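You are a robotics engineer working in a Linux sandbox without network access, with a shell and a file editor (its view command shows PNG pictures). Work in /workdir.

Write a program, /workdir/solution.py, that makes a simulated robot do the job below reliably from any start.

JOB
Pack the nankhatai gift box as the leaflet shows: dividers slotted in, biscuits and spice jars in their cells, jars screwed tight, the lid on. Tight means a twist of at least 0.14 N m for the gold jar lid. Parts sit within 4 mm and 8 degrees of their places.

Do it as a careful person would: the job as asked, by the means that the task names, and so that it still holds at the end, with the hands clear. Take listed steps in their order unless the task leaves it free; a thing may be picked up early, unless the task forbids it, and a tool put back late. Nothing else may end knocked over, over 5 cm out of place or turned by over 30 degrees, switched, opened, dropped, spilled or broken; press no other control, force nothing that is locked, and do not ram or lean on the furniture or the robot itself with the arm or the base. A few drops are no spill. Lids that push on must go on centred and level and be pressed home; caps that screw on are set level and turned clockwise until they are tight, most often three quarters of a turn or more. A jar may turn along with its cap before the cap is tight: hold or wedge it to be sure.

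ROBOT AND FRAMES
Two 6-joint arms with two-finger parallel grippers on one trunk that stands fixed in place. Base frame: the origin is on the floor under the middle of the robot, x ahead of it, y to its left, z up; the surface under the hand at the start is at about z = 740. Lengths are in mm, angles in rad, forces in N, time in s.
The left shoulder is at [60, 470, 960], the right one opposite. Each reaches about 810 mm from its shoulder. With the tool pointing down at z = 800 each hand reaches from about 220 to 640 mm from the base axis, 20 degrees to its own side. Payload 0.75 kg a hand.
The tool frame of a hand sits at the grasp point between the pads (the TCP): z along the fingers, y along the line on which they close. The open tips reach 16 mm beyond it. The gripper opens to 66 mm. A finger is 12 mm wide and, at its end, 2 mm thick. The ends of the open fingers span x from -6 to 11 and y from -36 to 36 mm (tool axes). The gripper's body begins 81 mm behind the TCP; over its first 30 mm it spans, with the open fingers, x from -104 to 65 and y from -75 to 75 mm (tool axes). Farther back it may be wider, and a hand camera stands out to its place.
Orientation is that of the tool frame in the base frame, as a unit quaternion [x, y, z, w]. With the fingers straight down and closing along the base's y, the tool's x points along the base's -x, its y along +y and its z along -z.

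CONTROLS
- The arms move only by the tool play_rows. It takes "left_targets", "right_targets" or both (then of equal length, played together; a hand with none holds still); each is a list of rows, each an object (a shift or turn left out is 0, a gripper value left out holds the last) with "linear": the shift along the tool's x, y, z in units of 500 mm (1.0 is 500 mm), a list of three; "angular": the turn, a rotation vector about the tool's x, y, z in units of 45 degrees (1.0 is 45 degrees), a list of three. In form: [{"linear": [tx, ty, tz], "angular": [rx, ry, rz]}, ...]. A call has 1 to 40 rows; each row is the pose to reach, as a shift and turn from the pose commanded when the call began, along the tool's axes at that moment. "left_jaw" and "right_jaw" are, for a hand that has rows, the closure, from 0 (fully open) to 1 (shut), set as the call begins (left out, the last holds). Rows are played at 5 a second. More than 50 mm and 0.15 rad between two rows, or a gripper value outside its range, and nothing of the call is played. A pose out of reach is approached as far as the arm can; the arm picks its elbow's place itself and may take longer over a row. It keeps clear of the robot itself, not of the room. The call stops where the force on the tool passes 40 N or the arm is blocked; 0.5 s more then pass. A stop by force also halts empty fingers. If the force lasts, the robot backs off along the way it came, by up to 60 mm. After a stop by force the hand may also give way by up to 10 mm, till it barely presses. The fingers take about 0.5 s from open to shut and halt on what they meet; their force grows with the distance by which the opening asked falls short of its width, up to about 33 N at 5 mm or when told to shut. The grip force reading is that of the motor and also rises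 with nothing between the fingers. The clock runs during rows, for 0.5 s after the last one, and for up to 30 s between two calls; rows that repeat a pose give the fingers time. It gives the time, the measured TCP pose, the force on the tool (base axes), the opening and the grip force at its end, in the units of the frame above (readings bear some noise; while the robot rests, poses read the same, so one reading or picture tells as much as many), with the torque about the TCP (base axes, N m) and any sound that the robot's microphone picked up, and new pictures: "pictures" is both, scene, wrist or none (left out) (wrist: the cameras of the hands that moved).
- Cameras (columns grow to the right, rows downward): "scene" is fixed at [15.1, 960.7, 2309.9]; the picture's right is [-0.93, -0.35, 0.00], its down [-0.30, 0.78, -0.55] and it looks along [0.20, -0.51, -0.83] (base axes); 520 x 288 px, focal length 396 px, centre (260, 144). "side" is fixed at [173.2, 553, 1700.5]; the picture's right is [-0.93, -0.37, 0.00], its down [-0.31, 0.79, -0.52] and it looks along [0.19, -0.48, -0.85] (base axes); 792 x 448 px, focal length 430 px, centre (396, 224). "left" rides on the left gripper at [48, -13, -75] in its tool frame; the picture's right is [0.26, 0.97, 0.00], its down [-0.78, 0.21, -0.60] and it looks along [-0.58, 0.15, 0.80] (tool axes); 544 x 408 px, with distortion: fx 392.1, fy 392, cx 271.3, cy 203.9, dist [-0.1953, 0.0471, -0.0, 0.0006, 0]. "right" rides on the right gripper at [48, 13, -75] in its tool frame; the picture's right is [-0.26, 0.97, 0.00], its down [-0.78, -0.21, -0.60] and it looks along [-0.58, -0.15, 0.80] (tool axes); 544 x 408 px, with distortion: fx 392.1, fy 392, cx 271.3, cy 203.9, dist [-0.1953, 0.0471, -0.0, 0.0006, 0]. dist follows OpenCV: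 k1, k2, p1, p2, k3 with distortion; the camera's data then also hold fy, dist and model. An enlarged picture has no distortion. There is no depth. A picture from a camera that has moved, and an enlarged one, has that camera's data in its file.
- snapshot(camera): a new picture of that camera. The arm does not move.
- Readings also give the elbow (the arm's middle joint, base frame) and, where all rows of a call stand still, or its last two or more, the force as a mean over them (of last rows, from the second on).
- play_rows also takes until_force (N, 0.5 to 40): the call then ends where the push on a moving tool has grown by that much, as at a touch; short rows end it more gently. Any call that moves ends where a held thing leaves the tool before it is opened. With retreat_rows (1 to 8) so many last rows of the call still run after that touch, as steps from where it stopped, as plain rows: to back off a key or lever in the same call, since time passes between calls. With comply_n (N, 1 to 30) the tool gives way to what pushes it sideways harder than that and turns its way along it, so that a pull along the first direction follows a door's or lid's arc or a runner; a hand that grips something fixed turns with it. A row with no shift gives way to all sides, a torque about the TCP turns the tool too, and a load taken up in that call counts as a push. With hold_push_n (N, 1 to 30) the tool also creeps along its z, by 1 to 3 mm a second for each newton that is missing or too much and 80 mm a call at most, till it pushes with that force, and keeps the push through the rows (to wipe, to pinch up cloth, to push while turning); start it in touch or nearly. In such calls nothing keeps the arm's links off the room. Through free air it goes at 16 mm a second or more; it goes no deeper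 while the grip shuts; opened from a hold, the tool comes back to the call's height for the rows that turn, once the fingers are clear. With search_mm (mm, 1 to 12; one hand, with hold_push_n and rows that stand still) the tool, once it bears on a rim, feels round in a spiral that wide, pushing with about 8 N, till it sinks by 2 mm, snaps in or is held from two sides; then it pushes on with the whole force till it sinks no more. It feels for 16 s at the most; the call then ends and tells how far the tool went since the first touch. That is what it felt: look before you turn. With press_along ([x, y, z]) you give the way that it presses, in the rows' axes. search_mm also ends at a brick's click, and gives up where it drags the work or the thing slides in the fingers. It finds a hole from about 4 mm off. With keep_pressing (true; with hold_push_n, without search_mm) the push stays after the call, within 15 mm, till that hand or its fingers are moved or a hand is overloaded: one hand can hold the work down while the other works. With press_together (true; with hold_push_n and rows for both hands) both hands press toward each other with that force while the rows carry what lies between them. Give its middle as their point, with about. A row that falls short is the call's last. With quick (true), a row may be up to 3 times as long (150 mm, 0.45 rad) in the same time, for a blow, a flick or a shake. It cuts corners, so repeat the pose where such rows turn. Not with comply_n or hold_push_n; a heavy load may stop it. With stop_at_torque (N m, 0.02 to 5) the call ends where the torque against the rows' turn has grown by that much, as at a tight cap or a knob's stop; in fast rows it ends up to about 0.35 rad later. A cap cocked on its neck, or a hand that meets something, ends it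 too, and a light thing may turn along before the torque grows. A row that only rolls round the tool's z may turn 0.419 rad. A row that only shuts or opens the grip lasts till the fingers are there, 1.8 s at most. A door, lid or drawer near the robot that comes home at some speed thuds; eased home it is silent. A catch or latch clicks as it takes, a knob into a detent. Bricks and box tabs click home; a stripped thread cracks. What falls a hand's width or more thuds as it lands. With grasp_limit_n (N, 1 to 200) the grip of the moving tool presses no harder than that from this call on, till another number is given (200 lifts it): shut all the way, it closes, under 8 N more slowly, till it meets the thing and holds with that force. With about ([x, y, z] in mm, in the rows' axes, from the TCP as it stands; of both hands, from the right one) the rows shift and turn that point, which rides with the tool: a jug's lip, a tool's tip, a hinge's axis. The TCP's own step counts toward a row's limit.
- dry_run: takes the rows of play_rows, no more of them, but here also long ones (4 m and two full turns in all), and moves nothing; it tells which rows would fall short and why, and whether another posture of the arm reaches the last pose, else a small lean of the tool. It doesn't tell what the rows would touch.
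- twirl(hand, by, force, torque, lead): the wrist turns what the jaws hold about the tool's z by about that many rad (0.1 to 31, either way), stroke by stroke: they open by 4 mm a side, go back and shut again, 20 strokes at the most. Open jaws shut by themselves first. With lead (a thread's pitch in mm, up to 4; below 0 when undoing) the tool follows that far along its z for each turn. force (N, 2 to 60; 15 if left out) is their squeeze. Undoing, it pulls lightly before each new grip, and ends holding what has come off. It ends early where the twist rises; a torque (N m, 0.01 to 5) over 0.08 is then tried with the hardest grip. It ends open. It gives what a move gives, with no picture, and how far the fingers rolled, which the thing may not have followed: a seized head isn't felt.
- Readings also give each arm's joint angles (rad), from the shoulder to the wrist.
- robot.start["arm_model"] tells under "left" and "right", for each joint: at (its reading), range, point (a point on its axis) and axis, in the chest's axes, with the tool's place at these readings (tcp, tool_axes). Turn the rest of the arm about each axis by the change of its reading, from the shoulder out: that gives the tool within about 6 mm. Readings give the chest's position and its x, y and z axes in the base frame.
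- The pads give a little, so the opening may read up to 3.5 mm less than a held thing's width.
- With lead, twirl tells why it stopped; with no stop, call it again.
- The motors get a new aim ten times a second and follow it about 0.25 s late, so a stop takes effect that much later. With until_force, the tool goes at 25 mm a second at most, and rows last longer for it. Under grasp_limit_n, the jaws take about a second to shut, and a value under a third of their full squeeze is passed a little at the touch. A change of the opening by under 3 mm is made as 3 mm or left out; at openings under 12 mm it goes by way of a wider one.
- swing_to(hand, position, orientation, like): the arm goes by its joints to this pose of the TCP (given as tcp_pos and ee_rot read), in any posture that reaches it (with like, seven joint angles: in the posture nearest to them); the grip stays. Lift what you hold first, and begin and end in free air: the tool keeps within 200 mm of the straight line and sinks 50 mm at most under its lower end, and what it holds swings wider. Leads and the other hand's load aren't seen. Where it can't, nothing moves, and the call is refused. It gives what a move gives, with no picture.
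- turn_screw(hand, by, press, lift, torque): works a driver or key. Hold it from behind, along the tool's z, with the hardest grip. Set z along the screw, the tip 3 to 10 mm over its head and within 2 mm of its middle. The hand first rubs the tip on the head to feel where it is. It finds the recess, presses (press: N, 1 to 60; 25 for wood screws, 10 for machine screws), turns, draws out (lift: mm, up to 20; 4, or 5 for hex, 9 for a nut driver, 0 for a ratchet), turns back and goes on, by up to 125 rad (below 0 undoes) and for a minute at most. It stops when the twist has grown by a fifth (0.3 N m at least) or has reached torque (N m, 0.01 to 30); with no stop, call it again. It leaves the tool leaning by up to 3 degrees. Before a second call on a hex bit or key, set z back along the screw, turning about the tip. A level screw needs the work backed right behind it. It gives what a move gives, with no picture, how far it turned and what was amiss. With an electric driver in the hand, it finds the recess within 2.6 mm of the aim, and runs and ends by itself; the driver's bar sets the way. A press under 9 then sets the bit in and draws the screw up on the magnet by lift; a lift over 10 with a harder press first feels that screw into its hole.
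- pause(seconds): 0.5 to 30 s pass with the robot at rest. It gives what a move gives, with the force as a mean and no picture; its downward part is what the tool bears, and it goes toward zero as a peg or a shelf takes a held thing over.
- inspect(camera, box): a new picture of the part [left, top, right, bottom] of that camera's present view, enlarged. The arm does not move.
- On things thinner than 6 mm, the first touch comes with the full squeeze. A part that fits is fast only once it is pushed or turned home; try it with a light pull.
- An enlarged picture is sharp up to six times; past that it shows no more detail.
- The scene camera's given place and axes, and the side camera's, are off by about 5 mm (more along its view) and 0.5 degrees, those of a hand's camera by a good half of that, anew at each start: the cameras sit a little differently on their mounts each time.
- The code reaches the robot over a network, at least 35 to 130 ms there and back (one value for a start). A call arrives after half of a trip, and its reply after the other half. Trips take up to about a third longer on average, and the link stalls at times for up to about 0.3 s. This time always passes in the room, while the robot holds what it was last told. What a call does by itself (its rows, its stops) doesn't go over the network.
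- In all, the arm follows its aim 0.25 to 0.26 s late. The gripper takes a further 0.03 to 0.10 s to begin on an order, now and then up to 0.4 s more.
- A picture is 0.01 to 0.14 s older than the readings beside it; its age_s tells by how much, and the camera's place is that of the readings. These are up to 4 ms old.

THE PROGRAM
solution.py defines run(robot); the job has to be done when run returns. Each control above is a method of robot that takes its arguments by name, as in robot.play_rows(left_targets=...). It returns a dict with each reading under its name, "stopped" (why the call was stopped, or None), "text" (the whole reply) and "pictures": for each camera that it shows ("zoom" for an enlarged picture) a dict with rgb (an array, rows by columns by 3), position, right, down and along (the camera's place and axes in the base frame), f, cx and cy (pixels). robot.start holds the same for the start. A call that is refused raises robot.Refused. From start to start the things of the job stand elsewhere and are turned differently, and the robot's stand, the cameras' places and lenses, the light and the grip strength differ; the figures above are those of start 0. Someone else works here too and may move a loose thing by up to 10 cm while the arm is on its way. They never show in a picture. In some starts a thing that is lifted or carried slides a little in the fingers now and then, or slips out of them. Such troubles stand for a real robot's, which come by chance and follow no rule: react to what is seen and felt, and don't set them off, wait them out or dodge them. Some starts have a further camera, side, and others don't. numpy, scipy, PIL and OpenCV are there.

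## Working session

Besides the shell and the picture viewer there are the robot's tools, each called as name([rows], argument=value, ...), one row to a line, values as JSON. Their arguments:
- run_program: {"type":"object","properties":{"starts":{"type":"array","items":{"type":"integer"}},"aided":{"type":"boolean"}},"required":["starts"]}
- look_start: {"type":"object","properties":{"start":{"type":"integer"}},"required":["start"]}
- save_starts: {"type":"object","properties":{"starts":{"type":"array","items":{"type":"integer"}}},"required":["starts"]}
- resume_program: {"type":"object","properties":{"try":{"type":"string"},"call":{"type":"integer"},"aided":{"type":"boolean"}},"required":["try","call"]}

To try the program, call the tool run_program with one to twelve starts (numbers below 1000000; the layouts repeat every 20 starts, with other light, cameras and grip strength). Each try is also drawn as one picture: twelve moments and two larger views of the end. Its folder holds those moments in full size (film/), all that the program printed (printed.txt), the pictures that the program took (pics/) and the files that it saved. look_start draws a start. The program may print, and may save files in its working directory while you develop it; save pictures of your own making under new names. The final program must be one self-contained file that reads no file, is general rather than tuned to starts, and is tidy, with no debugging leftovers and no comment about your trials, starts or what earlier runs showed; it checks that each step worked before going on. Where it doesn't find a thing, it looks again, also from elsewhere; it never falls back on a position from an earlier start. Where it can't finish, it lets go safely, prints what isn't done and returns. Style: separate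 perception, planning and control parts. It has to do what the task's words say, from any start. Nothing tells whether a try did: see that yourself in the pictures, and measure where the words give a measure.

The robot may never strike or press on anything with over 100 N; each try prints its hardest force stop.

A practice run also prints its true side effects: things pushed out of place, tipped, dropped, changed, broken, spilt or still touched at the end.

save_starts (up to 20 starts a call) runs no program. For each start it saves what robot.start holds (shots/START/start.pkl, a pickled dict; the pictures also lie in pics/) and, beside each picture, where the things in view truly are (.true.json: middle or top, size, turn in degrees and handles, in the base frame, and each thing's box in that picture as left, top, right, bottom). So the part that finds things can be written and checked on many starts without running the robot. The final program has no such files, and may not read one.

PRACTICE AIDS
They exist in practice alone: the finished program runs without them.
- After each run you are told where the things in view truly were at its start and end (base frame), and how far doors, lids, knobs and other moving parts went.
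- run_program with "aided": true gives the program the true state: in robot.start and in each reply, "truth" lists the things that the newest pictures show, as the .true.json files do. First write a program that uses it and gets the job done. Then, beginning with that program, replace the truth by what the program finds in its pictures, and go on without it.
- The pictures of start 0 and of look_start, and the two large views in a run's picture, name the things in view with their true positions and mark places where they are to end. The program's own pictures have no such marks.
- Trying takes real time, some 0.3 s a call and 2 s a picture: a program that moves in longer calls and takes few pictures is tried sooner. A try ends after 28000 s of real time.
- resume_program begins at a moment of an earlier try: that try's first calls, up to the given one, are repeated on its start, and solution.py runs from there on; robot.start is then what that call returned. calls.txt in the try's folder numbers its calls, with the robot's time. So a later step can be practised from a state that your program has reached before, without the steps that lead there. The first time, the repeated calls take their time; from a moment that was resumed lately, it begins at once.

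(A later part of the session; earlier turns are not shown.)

```bash
cd /workdir; cat src/e_calib.py src/g_arm.py
```

```text
# =============================================================================
# Perception: where a hand truly is
# =============================================================================

class HandModel:
    """Turns a hand's readings into its true pose and that of its camera.

    The errors are: an offset in each joint, a shift and turn of the whole arm, and a
    shift and turn of the camera on its mount. They are fitted to pictures of the box.
    """
    SPREAD = np.r_[np.array([1.2, 0.8, 0.8, 3, 1.2, 2.5]) * DEG, [4] * 3, [0.4 * DEG] * 3, [3] * 3, [0.3 * DEG] * 3]

    def __init__(self, kinematics, reading, shot):
        self.kinematics = kinematics
        self.given_mount = inverse(reading) @ camera_reading(shot)
        self.pivot = pose((420, 0, TABLE))
        self.set_errors(np.zeros(len(self.SPREAD)))

    def set_errors(self, errors):
        self.errors = errors
        values = errors * self.SPREAD
        self.offsets = values[:6]
        self.base = nudged(self.pivot, values[6:12]) @ inverse(self.pivot)
        self.mount = nudged(self.given_mount, values[12:])

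    def tool(self, joints):
        return self.base @ self.kinematics.forward(joints + self.offsets)

    def joints(self, tool):
        return self.kinematics.inverse(inverse(self.base) @ tool) - self.offsets


def camera_reading(shot):
    return pose(shot["position"], orthonormal(np.stack([shot["right"], shot["down"], shot["along"]], 1)))


class Calibration:
    """Fits both hands' errors, and the box's place, to all sightings of the box."""
    FLOOR = np.diag(np.r_[[0.25] * 3, [0.07 * DEG] * 3] ** 2)

    def __init__(self, models):
        self.models = models
        self.places = []
        self.sightings = []

    def new_place(self, box):
        """Begins a series of sightings during which the box stands still."""
        self.places.append(np.r_[box[:2, 3], yaw_of(box) * 100])

    def box(self, place=None):
        x, y, yaw = self.places[-1] if place is None else place
        return flat_pose(x, y, TABLE, yaw / 100)

    def add(self, model, joints, picture, fit):
        covariance = np.linalg.inv(fit.information + np.diag([1e-3] * 3 + [10] * 3)) * 2 + self.FLOOR
        whitening = np.linalg.cholesky(np.linalg.inv(covariance)).T
        self.sightings.append((model, joints, inverse(picture.camera) @ fit.pose, whitening, len(self.places) - 1))

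    def misfits(self, places):
        return np.array([whitening @ difference(model.tool(joints) @ model.mount @ seen, self.box(places[place]))
                         for model, joints, seen, whitening, place in self.sightings])

    def solve(self):
        """Returns each sighting's misfit, in standard deviations."""
        count = len(self.models) * len(HandModel.SPREAD)

        def residuals(x):
            for model, errors in zip(self.models, np.split(x[:count], len(self.models))):
                model.set_errors(errors)
            misfit = self.misfits(x[count:].reshape(-1, 3))
            return np.r_[(misfit / (1 + (norm(misfit)[:, None] / 8) ** 2) ** 0.25).ravel(), x[:count]]

        best = least_squares(residuals, np.concatenate([m.errors for m in self.models] + self.places),
                             x_scale="jac", max_nfev=12).x
        residuals(best)
        self.places = list(best[count:].reshape(-1, 3))
        return norm(self.misfits(self.places))


# =============================================================================
# Control: one arm
# =============================================================================

class Arm:
    """Moves one hand to true poses, making up for the sag and the friction of its joints."""
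    ROW_TURN = 0.11
    OPEN = 66.0
    STICKINESS = 0.8
    STIFFNESS = np.array([180, 180, 180, 20, 20, 7])
    REVERSAL = np.array([0.7, 0.7, 1.5, 2, 2, 2]) / 1000

    def __init__(self, robot, side):
        self.robot, self.side = robot, side
        self.kinematics = Kinematics(robot.start, side)
        self.read(robot.start)
        self.model = HandModel(self.kinematics, self.reading, robot.start["pictures"][side])
        self.cast = np.zeros(3, np.float32)
        self.drag = np.zeros(6)
        self.command = self.joints + self.lag(self.joints, self.drag)

    def read(self, reply):
        self.reply = reply
        self.reading = pose(reply[self.side + "_tcp_pos"],
                            Rotation.from_quat(reply[self.side + "_ee_rot"]).as_matrix())
        self.joints = self.kinematics.inverse(self.reading)
        self.gap = reply[self.side + "_finger_gap"]

    def call(self, control, **arguments):
        reply = getattr(self.robot, control)(**arguments)
        self.read(reply)
        self.other.read(reply)
        return reply

    @property
    def tool(self):
        return self.model.tool(self.joints)

    def lag(self, q, drag):
        """Command less reading for each joint; drag is +1 or -1 by the way that it last moved."""
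        upper, fore = np.sin(q[1] + self.kinematics.crank), np.sin(q[1] + q[2])
        hand = 0.2 * (fore * np.cos(q[4]) + np.cos(q[1] + q[2]) * np.sin(q[4]) * np.cos(q[3]))
        sag = np.array([0, -14 * upper - 12 * fore - 29 * hand, -7 * fore + 4 * hand, 0, -13 * hand, 0])
        friction = np.array([2.2, 8 + 9 * abs(upper) + 5 * hand, 5.4, 2.8, 3.2, 2.2])
        return (sag + drag * friction * self.STICKINESS) / 1000

    def line(self, a, b, step):
        """Joint angles along the straight way between two true poses."""
        change = difference(b, a)
        count = int(np.ceil(max(norm(change[:3]) / step, norm(change[3:]) / self.ROW_TURN, 1e-3)))
        return [self.model.joints(nudged(a, change * k / count)) for k in range(1, count + 1)]

    def sweep(self, a, b, step=35.0, angle=ROW_TURN):
        """Joint angles along the straight way between two sets of joint angles."""
        for count in itertools.count(1):
            path = [a + (b - a) * k / count for k in range(count + 1)]
            poses = [self.kinematics.forward(q) for q in path]
            changes = np.array([difference(p, q) for p, q in zip(poses[1:], poses)])
            if norm(changes[:, :3]).max() <= step and norm(changes[:, 3:]).max() <= angle:
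                return path[1:]

    def play(self, commands, opening=None, hold=1, **options):
        """Sends joint commands as rows. A stop ends them and leaves the arm where it is."""
        rows = [self.command]
        for command in commands:
            rows += self.sweep(rows[-1], command, 48.0, 0.14)
        rows = rows[1:] + rows[-1:] * hold
        while rows:
            origin, part, rows = inverse(self.kinematics.forward(self.command)), rows[:40], rows[40:]
            self.command = part[-1]
            steps = [origin @ self.kinematics.forward(q) for q in part]
            call = {self.side + "_targets": [{"linear": (step[:3, 3] / 500).tolist(),
                                              "angular": (rotvec(step) / (np.pi / 4)).tolist()} for step in steps]}
            if opening is not None:
                call[self.side + "_jaw"] = float(np.clip(1 - opening / self.OPEN, 0, 1))
            call.update({key: value for key, value in options.items() if key != "pictures" or not rows})
            if self.call("play_rows", **call)["stopped"]:
                self.command = self.joints.copy()
                break
        return self.reply

    def follow(self, path, touch=False, **options):
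        """Plays a path of joint angles. With touch, a lag at its end counts as contact, not as drift."""
        before, commands = self.joints, []
        for previous, q in zip([self.joints] + path, path):
            self.drag = np.clip(self.drag + (q - previous) / self.REVERSAL, -1, 1)
            commands.append(q + self.lag(q, self.drag))
        if not self.play(commands, **options)["stopped"] and not touch:
            self.settle(before)
        return self.reply

    def bend(self, force):
        """The offset of the joint commands with which the hand presses with this force."""
        here = self.kinematics.forward(self.joints)[:3, 3]
        slopes = np.array([self.kinematics.forward(self.joints + 1e-3 * e)[:3, 3] - here for e in np.eye(6)])
        return slopes @ force / self.STIFFNESS

    def settle(self, before):
        """Takes the arm's place in free air as the new base of the friction model."""
        sag = self.lag(self.joints, 0)
        held = np.clip((self.command - self.joints - sag) / (self.lag(self.joints, 1) - sag), -1, 1)
        self.drag = np.where(abs(self.joints - before) > 0.003, self.drag, held)
        self.command = self.joints + self.lag(self.joints, self.drag)

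    def move(self, target, step=30.0, **options):
        return self.follow(self.line(self.tool, target, step), **options)

    def swing(self, target, **options):
        return self.follow(self.sweep(self.joints, self.model.joints(target)), **options)

    def grip(self, opening, force=200, rows=1, **options):
        still = [{"linear": [0, 0, 0], "angular": [0, 0, 0]}] * rows
        return self.call("play_rows", grasp_limit_n=force, **options, **{
            self.side + "_targets": still, self.side + "_jaw": float(np.clip(1 - opening / self.OPEN, 0, 1))})

    def picture(self):
        """The hand camera's present view."""
        shot = self.reply.get("pictures", {}).get(self.side)
        if shot is None:
            shot = self.robot.snapshot(camera=self.side)["pictures"][self.side]
        picture = Picture(shot, self.tool @ self.model.mount, self.cast)
        for sign in (-1, 1):
            picture.hide(apply(self.tool, finger_corners(self.gap, sign)))
        return picture
```

```bash
cd /workdir; cat src/dev.py src/x0.py src/y2.py src/y3.py; cat build.sh; cat lib3.py; cat t33.py
```

```text
import pickle, time
np.set_printoptions(precision=2,suppress=True,linewidth=200)
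class Log:
    def __init__(s,robot):
        s._r=robot; s.start=robot.start; s.Refused=robot.Refused; s.n=0; s.f=open('log.pkl','wb'); s.keep('start',{},robot.start)
    def keep(s,n,kw,r):
        d={k:v for k,v in r.items() if k!='pictures'}
        d['pictures']={c:{a:(b if a!='rgb' else cv2.imencode('.png',b)[1].tobytes()) for a,b in p.items()} for c,p in r.get('pictures',{}).items()}
        pickle.dump((n,kw,d),s.f); s.f.flush(); s.last=r
    def __getattr__(s,n):
        def f(**kw):
            r=getattr(s._r,n)(**kw); s.n+=1; s.keep(n,kw,r); return r
        return f
class _P(pickle.Pickler):
    def persistent_id(s,o): return 'robot' if isinstance(o,Log) else None
    def reducer_override(s,o):
        if (isinstance(o,type) or callable(o)) and getattr(o,'__name__',None) in globals() and globals()[o.__name__] is o and getattr(o,'__module__',None)==__name__: return (eval,('__import__("builtins")._G["%s"]'%o.__name__,))
        return NotImplemented
def save_state(robot,name,state):
    with open(f'ck_{name}.pkl','wb') as f: _P(f).dump((robot.n,state))
    print(f'[checkpoint {name} after call {robot.n}]')
def load_state(robot,path):
    import builtins; builtins._G=globals()
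    u=type('U',(pickle.Unpickler,),{'persistent_load':lambda s,p:robot})(open(path,'rb'))
    n,state=u.load(); robot.n=n
    return state
def aim(arm,target,dist,az,out=0,lat=0,yaw=0):
    R=rot_z(az)@rot_y(-out*DEG)@turn(EX*lat*DEG)@rot_z(yaw*DEG)@TOOL_DOWN
    m=arm.model.mount
    return pose(target-R@(m[:3,3]+m[:3,:3]@unit(np.array([0,-.27,1]))*dist),R)
def reach(arm,T):
    q=arm.model.joints(T); return q[2]>.15 and np.all(q>arm.kinematics.limits[:,0]+.05) and np.all(q<arm.kinematics.limits[:,1]-.05)
def heading(arm,p): return np.arctan2(*(p-arm.kinematics.shoulder)[[1,0]])
def quick_calib(robot):
    A={s:Arm(robot,s) for s in ('left','right')}
    A['left'].other,A['right'].other=A['right'],A['left']
    t=[t for t in robot.start['truth'] if t['name']=='gift box'][0]
    cal=Calibration([a.model for a in A.values()]); cal.new_place(flat_pose(*t['centre'][:2],740,t['yaw']*DEG))
    A['right'].swing(pose([300,-450,1000],TOOL_DOWN))
    for side,sg in (('left',-1),('right',1)):
        a=A[side]; first=True
        for dist,yaw,out,lat in ((300,0,10,0),(230,0,25,0),(400,0,40,0),(250,40,15,25),(250,90,20,0),(250,-40,15,-25),(250,-90,20,0),(350,-30,30,-20),(350,30,30,20)):
            b=cal.box(); T=aim(a,b[:3,3],dist,heading(a,b[:3,3]),out,lat,yaw)
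            if not reach(a,T): continue
            a.swing(T,pictures='wrist'); p=a.picture()
            f=fit_outline([p],box_outline,b,[15,15,10,.08,.08,.08],(30,20,12,6,3,2))
            if f.good(.6,80): cal.add(a.model,a.joints,p,f)
            t0=time.time(); r=cal.solve(); print(side,f.matched,f.seen,r,round(time.time()-t0,2))
        a.swing(pose([300,-450*sg,1000],TOOL_DOWN))
        print(a.model.errors*a.model.SPREAD/np.r_[[DEG]*6,1,1,1,[DEG]*3,1,1,1,[DEG]*3])
    print(cal.places)
    for a in A.values(): a.shot0=robot.start['pictures'][a.side]
    return A,cal
SAVED=[]
def keep(name,p,arm):
    SAVED.append((name,p.rgb.astype(np.uint8),p.camera,p.focal,p.centre,p.dist,arm.tool,arm.gap)); pickle.dump(SAVED,open('views.pkl','wb'))
def zoom(arm,P,w):
    p=arm.picture(); c=p.project(P); h=w*.75
    x=np.clip(c[0]-w/2,0,544-w); y=np.clip(c[1]-h/2,0,408-h)
    shot=arm.robot.inspect(camera=arm.side,box=[int(x),int(y),int(x+w),int(y+h)])['pictures']['zoom']
    return Picture(shot,p.camera)
from functools import partial
LONG=partial(divider_outline,length=192,notch_at=31.25,notches_up=True); SHORT=partial(divider_outline,length=177,notch_at=28.75,notches_up=False)
def fmt(d): return np.r_[d[:3],d[3:]/DEG]
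def grasp(yaw,tip,tilt=0,pad=2.5):
    R=rot_z(yaw)@rot_y(-tilt)@TOOL_DOWN
    return pose(np.array(tip,float)-R@[pad,0,16],R)
def rep(tag,a,T=None):
    r=a.reply; print(tag,'t',round(r['t'],1),'err',None if T is None else fmt(difference(a.tool,T)),'F',r[a.side+'_ft_force'],'M',r[a.side+'_torque'],'gap',a.gap,r[a.side+'_grip_force'],r['stopped'],[l for l in r['text'].split('\n') if not l.startswith(('left_','right_','t:','chest','pictures','truth','left joints','right joints'))])
def go(a,T,z=880,**k):
    a.move(shifted(a.tool,[0,0,max(0,z-a.tool[2,3])]),hold=0); a.swing(shifted(T,[0,0,max(0,z-T[2,3])]),hold=0); a.move(T,**k)
def fine(a,T,tol=.5,**k):
    for i in range(3):
        d=difference(a.tool,T)
        if norm(d[:3])<tol and norm(d[3:])<.25*DEG: break
        a.move(T,hold=2,**k)
def look(a,P,dist,yaw=0,out=0):
    for o in range(out,50,5):
        T=aim(a,P,dist,heading(a,P),o,0,yaw)
        if reach(a,T): break
    go(a,T,pictures='wrist',opening=66); p=a.picture(); keep('v',p,a); return p
def truth(robot,n,i=0):
    t=[t for t in robot.last['truth'] if n in t['name']][i]; return flat_pose(*t['centre'][:2],t['foot_top_z'][0],t['yaw']*DEG)
def watch(a,box,w=300):
    cam=a.tool@a.model.mount; p=Picture(a.robot.start['pictures'][a.side] if not hasattr(a,'shot0') else a.shot0,cam); c=p.project(box[:3,3]+[0,0,25]); h=w*.75
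    x=np.clip(c[0]-w/2,0,544-w); y=np.clip(c[1]-h/2,0,408-h)
    z=Picture(a.robot.inspect(camera=a.side,box=[int(x),int(y),int(x+w),int(y+h)])['pictures']['zoom'],cam); keep('w',z,a); return z
def best_yaw(a,P,G,ns=2):
    c=[P@pose((0,0,0),rot_z(k*2*np.pi/ns)) for k in range(ns)]
    return min(c,key=lambda P:abs(a.model.joints(P@G)[5]))
FLAT=[5,5,.3,.002,.002,.05]

def seebox(R,box,w=330):
    z=watch(R,box,w); fb=fit_outline([z],box_outline,box,[3,3,1,.003,.003,.02],(8,4,3,2)); print(' box',fmt(difference(fb.pose,box)),fb.matched,fb.seen)
    return z,flat_pose(*fb.pose[:2,3],740,yaw_of(fb.pose))
def observer(R,box,dist=430,out=20):
    T=aim(R,box[:3,3]+[0,0,25],dist,heading(R,box[:3,3]),out); m=R.model.mount
    go(R,T,opening=66)

def resume(robot,ck):
    robot=Log(robot); st=load_state(robot,'/workdir/runs/'+ck)
    for a in st[0].values(): a.read(robot.start); a.drag=np.zeros(6); a.command=a.joints+a.lag(a.joints,0)
    return (robot,)+tuple(st)
def keep(name,p,arm):
    SAVED.append((name,cv2.imencode('.png',p.rgb.astype(np.uint8))[1].tobytes(),p.camera,p.focal,p.centre,p.dist,arm.tool,arm.gap))
def seek_view(a,target,dist,out,az=None,lat=0,yaw=0):
    for o in range(out,60,4):
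        T=aim(a,np.array(target,float),dist,heading(a,np.array(target)) if az is None else az,o,lat,yaw)
        if reach(a,T) and a.model.joints(T)[2]>.35: return T
LOOSE=[20,20,15,.1,.1,.1]
MOVES=[]
_settle=Arm.settle
def settle(self,before):
    MOVES.append((self.side,before,self.joints,self.command.copy(),self.drag.copy())); _settle(self,before); MOVES[-1]+=(self.command.copy(),)
Arm.settle=settle
def setup(robot):
    A={s:Arm(robot,s) for s in ('left','right')}; L,R=A['left'],A['right']; L.other,R.other=R,L
    R.swing(pose([300,-450,1000],TOOL_DOWN))
    L.swing(seek_view(L,(500,0,750),450,10),pictures='wrist'); p=L.picture(); keep('first',p,L)
    f=search_box([p],LOOSE); print('search',f.pose[:3,3],round(yaw_of(f.pose)/DEG),f.matched,f.seen,end=' ')
    L.swing(seek_view(L,f.pose[:3,3],420,10),pictures='wrist'); p=L.picture(); keep('second',p,L)
    f=search_box([p],LOOSE); print('search',f.pose[:3,3],round(yaw_of(f.pose)/DEG),f.matched,f.seen)
    cal=Calibration([a.model for a in A.values()]); cal.new_place(f.pose); cal.add(L.model,L.joints,p,f); cal.solve()
    for a,sg in ((L,1),(R,-1)):
        fl=[]
        for dist,yaw,out,lat in ((320,0,10,0),(230,0,25,0),(400,0,40,0),(250,40,15,25),(250,90,20,0),(250,-40,15,-25),(250,-90,20,0),(350,-30,30,-20),(350,30,30,20)):
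            b=cal.box(); T=seek_view(a,b[:3,3],dist,out,None,lat,yaw)
            if T is None: print('no view',dist,yaw); continue
            a.swing(T,pictures='wrist'); p=a.picture()
            f=fit_outline([p],box_outline,b,LOOSE,(30,20,12,6,3,2)); tag=''
            if not f.good(.6,80):
                keep('bad '+a.side,p,a); tag='S%d/%d'%(f.matched,f.seen); f=search_box([p],LOOSE)
                if f is None: print('none'); continue
                if abs(wrapped(yaw_of(f.pose)-yaw_of(b)))>np.pi/2: f.pose=f.pose@pose(rotation=rot_z(np.pi))
                print(a.side,tag,f.matched,f.seen,end=' | ')
            if f.good(.6,80): cal.add(a.model,a.joints,p,f); fl.append(floor_tones(p,f.pose))
            r=cal.solve()
        a.cast=(np.median(np.vstack(fl),0)-WHITE).astype(np.float32)
        a.swing(pose([300,450*sg,1000],TOOL_DOWN))
    print(len(r),r.max().round(1),np.median(r).round(1),cal.places)
    return A,cal
def run(robot):
    truth0=robot.start['truth']; A,cal=setup(robot); S=[]; E=[]
    for a,sg in ((A['left'],1),(A['right'],-1)):
        for x,y in ((330,60),(470,60),(610,60),(610,270),(470,270),(330,270),(330,480),(470,480),(610,480)):
            a.swing(seek_view(a,(x,y*sg,750),390,-10,0),pictures='wrist'); S.append(a.picture()); keep('survey '+a.side,S[-1],a)
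        names=('square',) if sg>0 else ('biscuit',)
        todo=[(np.array(t['centre']),'close') for t in truth0 if any(k in t['name'] for k in names)]
        if sg>0:
            g=[g for g in disc_guesses(TopView(S,756,2),[.13,.72,-.4],[.08,.17,.5],21) if norm(g[:2]-cal.box()[:2,3])>150 and g[1]>0][:3]
            todo+=[(np.array([x,y,750]),'close') for x,y,s in g]
            todo+=[(np.array(t['centre']),'wide') for t in truth0 if 'divider' in t['name']][::3]
        else: todo+=[(np.array(t['centre']),'wide') for t in truth0 if 'box lid' in t['name']]
        for n,(P,tag) in enumerate(todo):
            for out,lat in ((-12,0),(15,25 if n%2 else -25))[:1 if tag=='wide' else 2]:
                T=seek_view(a,P,170 if tag=='close' else 260 if sg>0 else 330,out,None,lat)
                if T is not None: a.swing(T,pictures='wrist'); keep(tag+' '+a.side,a.picture(),a)
            T=pose([P[0],P[1],870],TOOL_DOWN)
            if reach(a,T) and n<2:
                a.swing(shifted(T,[0,0,20])); a.move(T,step=8); e=[norm(difference(a.tool,T)[:3])]
                for i in range(3): a.move(T,hold=2); e.append(norm(difference(a.tool,T)[:3]))
                E.append(e)
        a.swing(pose([300,450*sg,1000],TOOL_DOWN))
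    print(np.array(E).round(1).tolist())
    pickle.dump(SAVED,open('views.pkl','wb'))
    pickle.dump(({s:a.cast for s,a in A.items()},cal.box(),truth0,MOVES),open('extra.pkl','wb'))
np.set_printoptions(precision=1,suppress=True,linewidth=220,formatter={'float':lambda v:'%5.1f'%v})
def run(robot):
    A={s:Arm(robot,s) for s in ('left','right')}; L,R=A['left'],A['right']; L.other,R.other=R,L
    R.swing(pose([300,-450,1000],TOOL_DOWN))
    J=lambda: np.array(L.reply['left_joint angles'])[L.kinematics.joints]
    P=np.array([400,0,880.]); T=pose(P,rot_z(heading(L,P))@TOOL_DOWN); L.swing(shifted(T,[0,0,25]));L.move(T,step=8); print('elbow',L.joints[2])
    L.play([L.joints+L.lag(L.joints,0)],hold=3)
    for mm,n in ((.05,1),(.15,1),(.4,1),(.9,1),(1.4,1),(2,20)):
        out=[]; j0=J()
        for k in range(12):
            s=(1,-1)[k%2]
            L.call('play_rows',left_targets=[dict(linear=[0,s*mm/500*(i+1)/n,0],angular=[0,0,0]) for i in range(n)]); out.append((J()-j0)*1000)
        out=np.array(out); print(mm,n,out[:,2].round().astype(int))
#!/bin/bash
cd /workdir/src; out=""; for n in "$@"; do out="$out $n.py"; done; cat $out > ../solution.py; python3 -m pyflakes ../solution.py 2>/dev/null | head; python3 -m py_compile ../solution.py
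import pickle,cv2,numpy as np,glob,time
src=''.join(open(f'/workdir/src/{n}.py').read() for n in ('a_geom','b_vision','c_parts','d_find','e_calib'))
exec(src)
from mont import mont
np.set_printoptions(precision=2,suppress=True,linewidth=200)
exec(''.join(open('/workdir/lib2.py').readlines()[5:]))
def load(run):
    V=pickle.load(open(run+'/views.pkl','rb')); casts,box,truth=pickle.load(open(run+'/extra.pkl','rb'))[:3]
    out=[]
    for v in V:
        side='right' if 'right' in v[0] else 'left'
        rgb=v[1] if isinstance(v[1],np.ndarray) else cv2.imdecode(np.frombuffer(v[1],np.uint8),1)
        p=Picture(dict(rgb=rgb,f=v[3][0],fy=v[3][1],cx=v[4][0]+.5,cy=v[4][1]+.5,dist=v[5]),v[2],casts[side]); p.tool=v[6]; p.gap=v[7]; p.name=v[0]
        out.append(fingers(p))
    return out,box,truth
def untone(t):
    r,y,b=t[...,0],t[...,1],t[...,2]
    g=b-(r-y)/3; l=np.stack([g-y,g,g+r],-1)
    return np.clip(np.exp(l)*190,0,255).astype(np.uint8)
from lib3 import *
import sys
RUNS=sys.argv[1:] or ['023_start27','023_start32','023_start36','023_start38','023_start39','022_start24']
ims=[]
for r in RUNS:
    P,box,truth=load('runs/'+r); S=[p for p in P if 'survey' in p.name]; t0=time.time()
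    edges,blocks=find_surroundings(S,box); v=TopView(S,745,step=1.5); im=(untone(v.tones)*(v.seen[...,None]>0)).astype(np.uint8)
    def px(p): return ((np.array(p)[...,:2]-WORK_AREA[0])/1.5)[...,::-1].astype(np.int32)
    def rect(b,c): cv2.polylines(im,[px(apply(b.pose,np.array([[1,1,0],[1,-1,0],[-1,-1,0],[-1,1,0]])*b.half))],True,c,1)
    for b in blocks: rect(b,(0,0,255))
    im[(v.points[...,:2]@edges[:,:2].T+edges[:,2]).max(-1)>0]//=2
    print(r,len(edges),[b.half[:2].round() for b in blocks])
    for kind,n in ((BOX_LID,1),(LONG_DIVIDER,2),(SHORT_DIVIDER,2),(SAFFRON,1),(PISTACHIO,1),(CLOVE,1),(JAR_CAP,3),(COCOA,2),(ROSE,2),(CARDAMOM,2)):
        V=TopView(S,745+kind.shape.middle); out=[]
        T=[t for t in truth if kind.name.split()[0] in t['name'] and kind.name.split()[1] in t['name']]
        for spot in [s for s in spots_of(kind,V) if box_blocks(box)[0].aside(s[:3,3])>5][:n+1]:
            f=fit_resting(clearest(S,spot[:3,3],4),kind.shape,spot)
            t=min(T,key=lambda t:norm(t['centre'][:2]-f.pose[:2,3])); ok=norm(t['centre'][:2]-f.pose[:2,3])<20
            out.append('%s%.2f/%d z%.0f T%.0f%s'%('*' if ok else '',f.share,f.seen,f.pose[2,3]-740,tilt_of(f.pose)/DEG,'(%d)'%t['tilt'] if ok and 0<t['tilt']<90 else ''))
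            if f.share>.5: rect(kind.shape.blocks(f.pose)[0],(0,255,0))
        print('  ',kind.name,' | '.join(out))
    print(round(time.time()-t0)); ims.append(im[::-1,::-1])
mont(ims,'v/m1.png',2,1)
```

```bash
cd /workdir; cat src/x3.py src/x7.py src/x8.py src/x1.py; ls runs; du -sh runs; df -h /workdir | tail -1
```

```text
def run(robot):
    robot=Log(robot); T0={n:[flat_pose(*t['centre'][:2],t['foot_top_z'][0],t['yaw']*DEG) for t in robot.start['truth'] if n in t['name']] for n in ('long','short','saffron','pistachio','clove','gold','rose','cocoa','cardamom','box lid')}
    A,cal=quick_calib(robot); L,R=A['left'],A['right']; box=cal.box()
    G=grasp(np.pi/2,(-96.5,0,12)); T=box@G
    go(L,shifted(T,[0,0,30]),opening=30); L.move(T,step=10); L.grip(0,20)
    new=flat_pose(360,25,740,-90*DEG); T=new@inverse(box)@L.tool
    L.move(T,step=8,touch=True); L.grip(30); L.move(shifted(L.tool,[0,0,60]))
    p=look(L,new[:3,3],300,0,10); f=fit_outline([p],box_outline,new,[10,10,.3,.002,.002,.1],(20,12,6,3,2)); box=f.pose; print('box',fmt(difference(box,new)),f.matched,f.seen)
    observer(R,box); z,box=seebox(R,box)
    for name,i,ol,slot in (('long',0,LONG,flat_pose(0,28.75,6.3)),('long',1,LONG,flat_pose(0,-28.75,6.3)),('short',0,SHORT,flat_pose(31.25,0,6.3,np.pi/2)),('short',1,SHORT,flat_pose(-31.25,0,6.3,np.pi/2))):
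        P=T0[name][i]; p=look(L,P[:3,3],240,0,15)
        f=fit_outline([p],ol,P,[3,3,.5,.005,.005,.02],(6,4,3,2)); print(name,i,'found',fmt(difference(f.pose,P)),f.matched,f.seen)
        G=grasp(0,(0,0,9)); P=best_yaw(L,f.pose,G); T=P@G
        go(L,shifted(T,[0,0,20]),opening=20); L.move(T,step=8); L.grip(0); rep('gripped',L,T); held=inverse(L.tool)@P; held[1,3]=0
        L.move(shifted(L.tool,[0,0,15]),step=5)
        S=best_yaw(L,box@slot,inverse(held)); T=shifted(S,[0,0,45])@inverse(held)
        go(L,T,z=850)
        for h in (26,16,8,0):
            T=shifted(S,[0,0,h])@inverse(held); L.move(T,step=4,touch=h<20); rep('down %d'%h,L,T)
        L.grip(16); go(L,pose([330,300,900],L.tool[:3,:3]))
        z,box=seebox(R,box); fd=fit_outline([z],ol,box@slot,[2,2,3,.02,.03,.02],(6,4,3,2))
        print(' after div',fmt(difference(fd.pose,box@slot)),fd.matched,fd.seen)
    save_state(robot,'div',(A,cal,T0,box))
    for name,x in (('saffron',-62.5),('pistachio',0),('clove',62.5)):
        P=T0[name][0]; p=look(L,P[:3,3]+[0,0,30],150)
        f=fit_outline([p],jar_outline,P,[3,3,.5,.005,.005,.02],(8,4,3,2)); print(name,'found',fmt(difference(f.pose,P)),f.matched,f.seen)
        G=grasp(0,(0,0,23)); P=best_yaw(L,f.pose,G,4); T=P@G
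        go(L,shifted(T,[0,0,30]),opening=66); L.move(T,step=8); L.grip(0,20); rep('gripped',L,T); held=inverse(L.tool)@P; held[1,3]=0
        S=best_yaw(L,box@flat_pose(x,0,6.3),inverse(held)); T=shifted(S,[0,0,50])@inverse(held)
        go(L,T,z=880,pictures='wrist'); p=L.picture(); keep('own',p,L); rep('hover',L,T)
        f=fit_outline([p],jar_outline,L.tool@held,[2,2,2,.03,.03,.03],(12,6,3,2)); print(' in hand',fmt(difference(f.pose,L.tool@held)),f.matched,f.seen)
        watch(R,shifted(L.tool,[0,0,-25]),120)
        for h in (26,8,0):
            T=shifted(S,[0,0,h])@inverse(held); L.move(T,step=5,touch=h<2); rep('down %d'%h,L,T)
        L.grip(56); L.move(shifted(L.tool,[0,0,60]))
    save_state(robot,'jar',(A,cal,T0,box))
E6=np.eye(6)[5]
def run(robot):
    robot,A,cal,T0,box=resume(robot,'017_start0/ck_cap0.pkl'); L,R=A['left'],A['right']
    L.move(shifted(L.tool,[0,0,20])); z,box=seebox(R,box)
    for k in (1,2,0):
        x=(-62.5,0,62.5)[k]
        J=box@flat_pose(x,0,6.3+36); p=look(L,J[:3,3]+[0,0,12],150)
        f=fit_outline([p],lambda e:(lambda o:(o.ring(20.6,12,ANY),o)[1])(Outline()),J,[3,3,.3,.005,.005,.02],(20,8,4,2)); print('cap',fmt(difference(f.pose,J)),f.matched,f.seen)
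        if f.share<.5: return
        P=flat_pose(*f.pose[:2,3],J[2,3],heading(L,J[:3,3])+2.9); G=grasp(0,(0,0,1),pad=0.5); U=P@G
        go(L,shifted(U,[0,0,30]),opening=54); L.move(U,step=8); fine(L,U); rep('at',L,U); L.grip(0,200); rep('gripped',L,U)
        c=L.command+L.bend(-(8,5,8)[k]*EZ); L.play([c],hold=2); rep('pressed',L,U)
        hi=0
        for j in range(1,60):
            L.play([c-E6*.1*j],hold=2); lag=L.joints[5]-L.command[5]; r=L.reply
            print('%.1f lag %.1f M %.2f'%(.1*j,lag*1000,r['left_torque'][2]),fmt(difference(L.tool,U))[:3],r['left_ft_force'],L.gap,r['left_grip_force'],r['stopped'],r.get('sound'),[l for l in r['text'].split('\n') if 'sound' in l or 'crack' in l])
            hi+=lag>.028
            if hi>5 or lag>.09 or L.reply['stopped'] or L.joints[5]<-2.9: break
        L.drag=np.zeros(6); L.play([L.joints+L.lag(L.joints,0)],hold=1)
        L.grip(52); L.move(shifted(L.tool,[0,0,90]))
        go(L,pose([330,300,900],TOOL_DOWN)); z=watch(R,box,330); fb=fit_outline([z],box_outline,box,[10,10,1,.003,.003,.2],(40,30,20,12,8,4,3,2)); print(' box',fmt(difference(fb.pose,box)),fb.matched,fb.seen)
        if fb.share<.5: return
        box=flat_pose(*fb.pose[:2,3],740,yaw_of(fb.pose))
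def ringfit(p,P,r,h,reach=(20,10,5,3,2)):
    return fit_outline([p],lambda e:(lambda o:(o.ring(r,h,ANY),o)[1])(Outline()),P,[5,5,.3,.003,.003,.02],reach)
def run(robot):
    robot,A,cal,T0,box=resume(robot,'017_start0/ck_cap0.pkl'); L,R=A['left'],A['right']
    L.move(shifted(L.tool,[0,0,20])); R.move(shifted(R.tool,[0,0,5])); z,box=seebox(R,box)
    # the hand's shape
    T=pose([380,-120,960],TOOL_DOWN); R.swing(T)
    V=aim(L,T[:3,3]+[0,0,70],380,-1.2,50); print(reach(L,V)); L.swing(V,pictures='wrist',opening=66); p=L.picture(); keep('hand',p,R)
    for yaw in (-1.2,-1.2+np.pi/2):
        R.swing(pose(T[:3,3],rot_z(yaw)@TOOL_DOWN),opening=48); keep('hand',Picture(robot.snapshot(camera='left')['pictures']['left'],L.tool@L.model.mount),R)
        keep('hand',zoom(L,R.tool[:3,3]+[0,0,30],160),R)
    R.swing(pose([300,-400,950],TOOL_DOWN)); observer(L,box); z,box=seebox(L,box)
    for name,i,cx,cy,tilt,yaw in (('cocoa',1,62.5,-57.5,0,0),('rose',0,0,-57.5,0,0),('cardamom',1,62.5,57.5,0,45),('cocoa',0,-62.5,57.5,24,47)):
        P=T0[name][i]
        if name!='cardamom':
            for d,o in ((250,0),(150,30)): look(R,P[:3,3]+[0,0,25],d,0,o)
        p=look(R,P[:3,3]+[0,0,25],150); P=flat_pose(*P[:3,3],yaw*DEG)
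        f=fit_outline([p],biscuit_outline,P,[5,5,.3,.003,.003,.02],(10,5,3,2)); print(name,fmt(difference(f.pose,P)),f.matched,f.seen)
        P=shifted(P,[-1,1.2,0]); G=grasp(0,(0,0,15),tilt*DEG); T=P@G
        go(R,shifted(T,[0,0,35]),opening=62,pictures='wrist'); keep('hover',R.picture(),R); R.move(T,step=8); fine(R,T); rep('at',R,T); R.grip(0,4,rows=1); rep('gripped',R,T); R.grip(0,4,rows=3); rep('gripped',R,T); held=inverse(R.tool)@P; held[1,3]=0
        S=flat_pose(*apply(box,[cx,cy,6.3]),yaw*DEG); T=shifted(S,[0,0,60])@inverse(held); print(R.model.joints(T))
        go(R,T,z=880,pictures='wrist'); keep('own',R.picture(),R); rep('over',R,T)
        watch(L,shifted(R.tool,[0,0,-35]),140)
        for h in (30,15,5):
            T=shifted(S,[0,0,h])@inverse(held); R.move(T,step=5,touch=h<20); rep('down %d'%h,R,T)
        watch(L,shifted(R.tool,[0,0,-35]),140)
        R.grip(R.gap+6,30); R.move(shifted(R.tool,[0,0,70]))
    R.swing(pose([300,-400,950],TOOL_DOWN));  z,box=seebox(L,box); p=look(R,box[:3,3]+[0,0,25],300)
    save_state(robot,'bis',(A,cal,T0,box))
    P=T0['box lid'][0]; p=look(R,P[:3,3]+[0,0,55],300); f=fit_outline([p],lid_outline,P,[5,5,.5,.005,.005,.03],(10,5,3,2)); print('lid',fmt(difference(f.pose,P)),f.matched,f.seen); P=f.pose
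    G=grasp(heading(R,P[:3,3])-yaw_of(P),(0,0,60)); T=P@G
    go(R,shifted(T,[0,0,35]),opening=45,z=900); R.move(T,step=8); fine(R,T); rep('at',R,T); R.grip(0,200); rep('gripped',R,T); held=inverse(R.tool)@P; held[1,3]=0
    R.move(shifted(R.tool,[0,0,20]),step=5,pictures='wrist'); keep('own',R.picture(),R); rep('lifted',R,shifted(T,[0,0,20]))
    S=best_yaw(R,shifted(box,[0,0,6.3]),inverse(held)); T=shifted(S,[0,0,62])@inverse(held); print(R.model.joints(T))
    go(R,T,z=T[2,3],pictures='wrist'); p=R.picture(); keep('own',p,R); rep('over',R,T)
    f=fit_outline([p],lid_outline,R.tool@held,[3,3,3,.05,.05,.05],(20,10,5,3,2)); print('in hand',fmt(difference(f.pose,R.tool@held)),f.matched,f.seen)
    z=watch(L,shifted(box,[0,0,40]),400); f=fit_outline([z],lid_outline,R.tool@held,[3,3,3,.05,.05,.05],(20,10,5,3,2)); print('observer',fmt(difference(f.pose,R.tool@held)),f.matched,f.seen)
    if f.share>.6: held=inverse(R.tool)@f.pose
    save_state(robot,'lid',(A,cal,T0,box,held,S))
    for h in (40,27,18,10,4,-1):
        T=shifted(S,[0,0,h])@inverse(held); R.move(T,step=4,touch=h<22); rep('down %d'%h,R,T)
        if h in (27,10,-1):
            z=watch(L,shifted(box,[0,0,20]),400); f=fit_outline([z],lid_outline,R.tool@held,[3,3,3,.05,.05,.05],(10,5,3,2)); print('   observer',fmt(difference(f.pose,shifted(S,[0,0,h]))),f.matched,f.seen)
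        if R.tool[2,3]-T[2,3]>5: break
    R.grip(45); R.move(shifted(R.tool,[0,0,70])); R.swing(pose([300,-400,950],TOOL_DOWN)); z=watch(L,shifted(box,[0,0,20]),400)
def aim(arm,target,dist,az,out=0,lat=0,yaw=0):
    R=rot_z(az)@rot_y(-out*DEG)@turn(EX*lat*DEG)@rot_z(yaw*DEG)@TOOL_DOWN
    m=arm.model.mount
    return pose(target-R@(m[:3,3]+m[:3,:3]@unit(np.array([0,-.27,1]))*dist),R)
def reach(arm,T):
    q=arm.model.joints(T); return q[2]>.15 and np.all(q>arm.kinematics.limits[:,0]+.05) and np.all(q<arm.kinematics.limits[:,1]-.05)
def heading(arm,p): return np.arctan2(*(p-arm.kinematics.shoulder)[[1,0]])
def quick_calib(robot):
    A={s:Arm(robot,s) for s in ('left','right')}
    t=[t for t in robot.start['truth'] if t['name']=='gift box'][0]
    cal=Calibration([a.model for a in A.values()]); cal.new_place(flat_pose(*t['centre'][:2],740,t['yaw']*DEG))
    A['right'].swing(pose([300,-450,1000],TOOL_DOWN))
    for side,sg in (('left',-1),('right',1)):
        a=A[side]; first=True
        for dist,yaw,out,lat in ((300,0,10,0),(230,0,25,0),(400,0,40,0),(250,40,15,25),(250,90,20,0),(250,-40,15,-25),(250,-90,20,0),(350,-30,30,-20),(350,30,30,20)):
            b=cal.box(); T=aim(a,b[:3,3],dist,heading(a,b[:3,3]),out,lat,yaw)
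            if not reach(a,T): continue
            a.swing(T,pictures='wrist'); p=a.picture()
            f=fit_outline([p],box_outline,b,[15,15,10,.08,.08,.08],(30,20,12,6,3,2))
            if f.good(.6,80): cal.add(a.model,a.joints,p,f)
            t0=time.time(); r=cal.solve(); print(side,f.matched,f.seen,r,round(time.time()-t0,2))
        a.swing(pose([300,-450*sg,1000],TOOL_DOWN))
        print(a.model.errors*a.model.SPREAD/np.r_[[DEG]*6,1,1,1,[DEG]*3,1,1,1,[DEG]*3])
    print(cal.places)
    return A,cal
SAVED=[]
def keep(name,p,arm):
    SAVED.append((name,p.rgb.astype(np.uint8),p.camera,p.focal,p.centre,p.dist,arm.tool,arm.gap)); pickle.dump(SAVED,open('views.pkl','wb'))
def zoom(arm,P,w):
    p=arm.picture(); c=p.project(P); h=w*.75
    x=np.clip(c[0]-w/2,0,544-w); y=np.clip(c[1]-h/2,0,408-h)
    shot=arm.robot.inspect(camera=arm.side,box=[int(x),int(y),int(x+w),int(y+h)])['pictures']['zoom']
    return Picture(shot,p.camera)
def run(robot):
    robot=Log(robot); A,cal=quick_calib(robot); L,R=A['left'],A['right']
    tr=robot.start['truth']
    def get(n,i=0): return np.array([t['centre'] for t in tr if n in t['name']][i])
    for a,P,views in ((L,get('pistachio'),((150,0,0),(170,0,35),(150,-90,0))),(L,get('clove'),((150,0,0),(170,0,35))),(L,get('saffron'),((150,0,0),)),(L,get('gold jar'),((150,0,0),(170,0,35))),
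        (L,get('long'),((230,0,30),(200,-60,0))),(L,get('short'),((260,0,30),)),(R,get('cardamom'),((150,0,0),(190,0,35))),(R,get('cocoa'),((150,0,0),)),(R,get('box lid'),((300,0,10),(320,0,40),(190,0,10)))):
        for dist,yaw,out in views:
            T=aim(a,P,dist,heading(a,P),out,0,yaw)
            if not reach(a,T): print('no',P); continue
            a.move(shifted(a.tool,[0,0,max(0,900-a.tool[2,3])])); a.swing(shifted(T,[0,0,max(0,900-T[2,3])])); a.move(T,pictures='wrist'); keep('v',a.picture(),a)
            if dist<200: keep('z',zoom(a,P,220),a)
    # the fingers
    L.move(shifted(L.tool,[0,0,100])); R.move(shifted(R.tool,[0,0,100]))
    R.swing(aim(R,np.array([350,130,930.]),280,1.3,50,0,0),pictures='wrist')
    for yaw,op in ((0,66),(-90,66),(-90,30),(-90,0)):
        L.swing(pose([350,130,900],rot_z(yaw*DEG)@TOOL_DOWN),opening=op,hold=4,pictures='wrist'); keep('own',L.picture(),L)
        R.reply={}; keep('other',zoom(R,np.array([350,130,930.]),280),L)
002_start2
003_start2
004_start0
005_start0
006_start15
006_start16
006_start4
007_start0
007_start8
008_start0
009_start1
009_start11
009_start16
009_start23
009_start4
009_start7
010_start3
011_start0
012_start0
013_start0
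014_start0
015_start0
016_start0
017_start0
018_start0
019_start0
020_start0
021_start0
022_start24
022_start31
023_start27
023_start32
023_start35
023_start36
023_start38
023_start39
024_start32
025_start32
026_start32
027_start32
782M	runs
/dev/vda        252G  3.0G   79G   4% /
```

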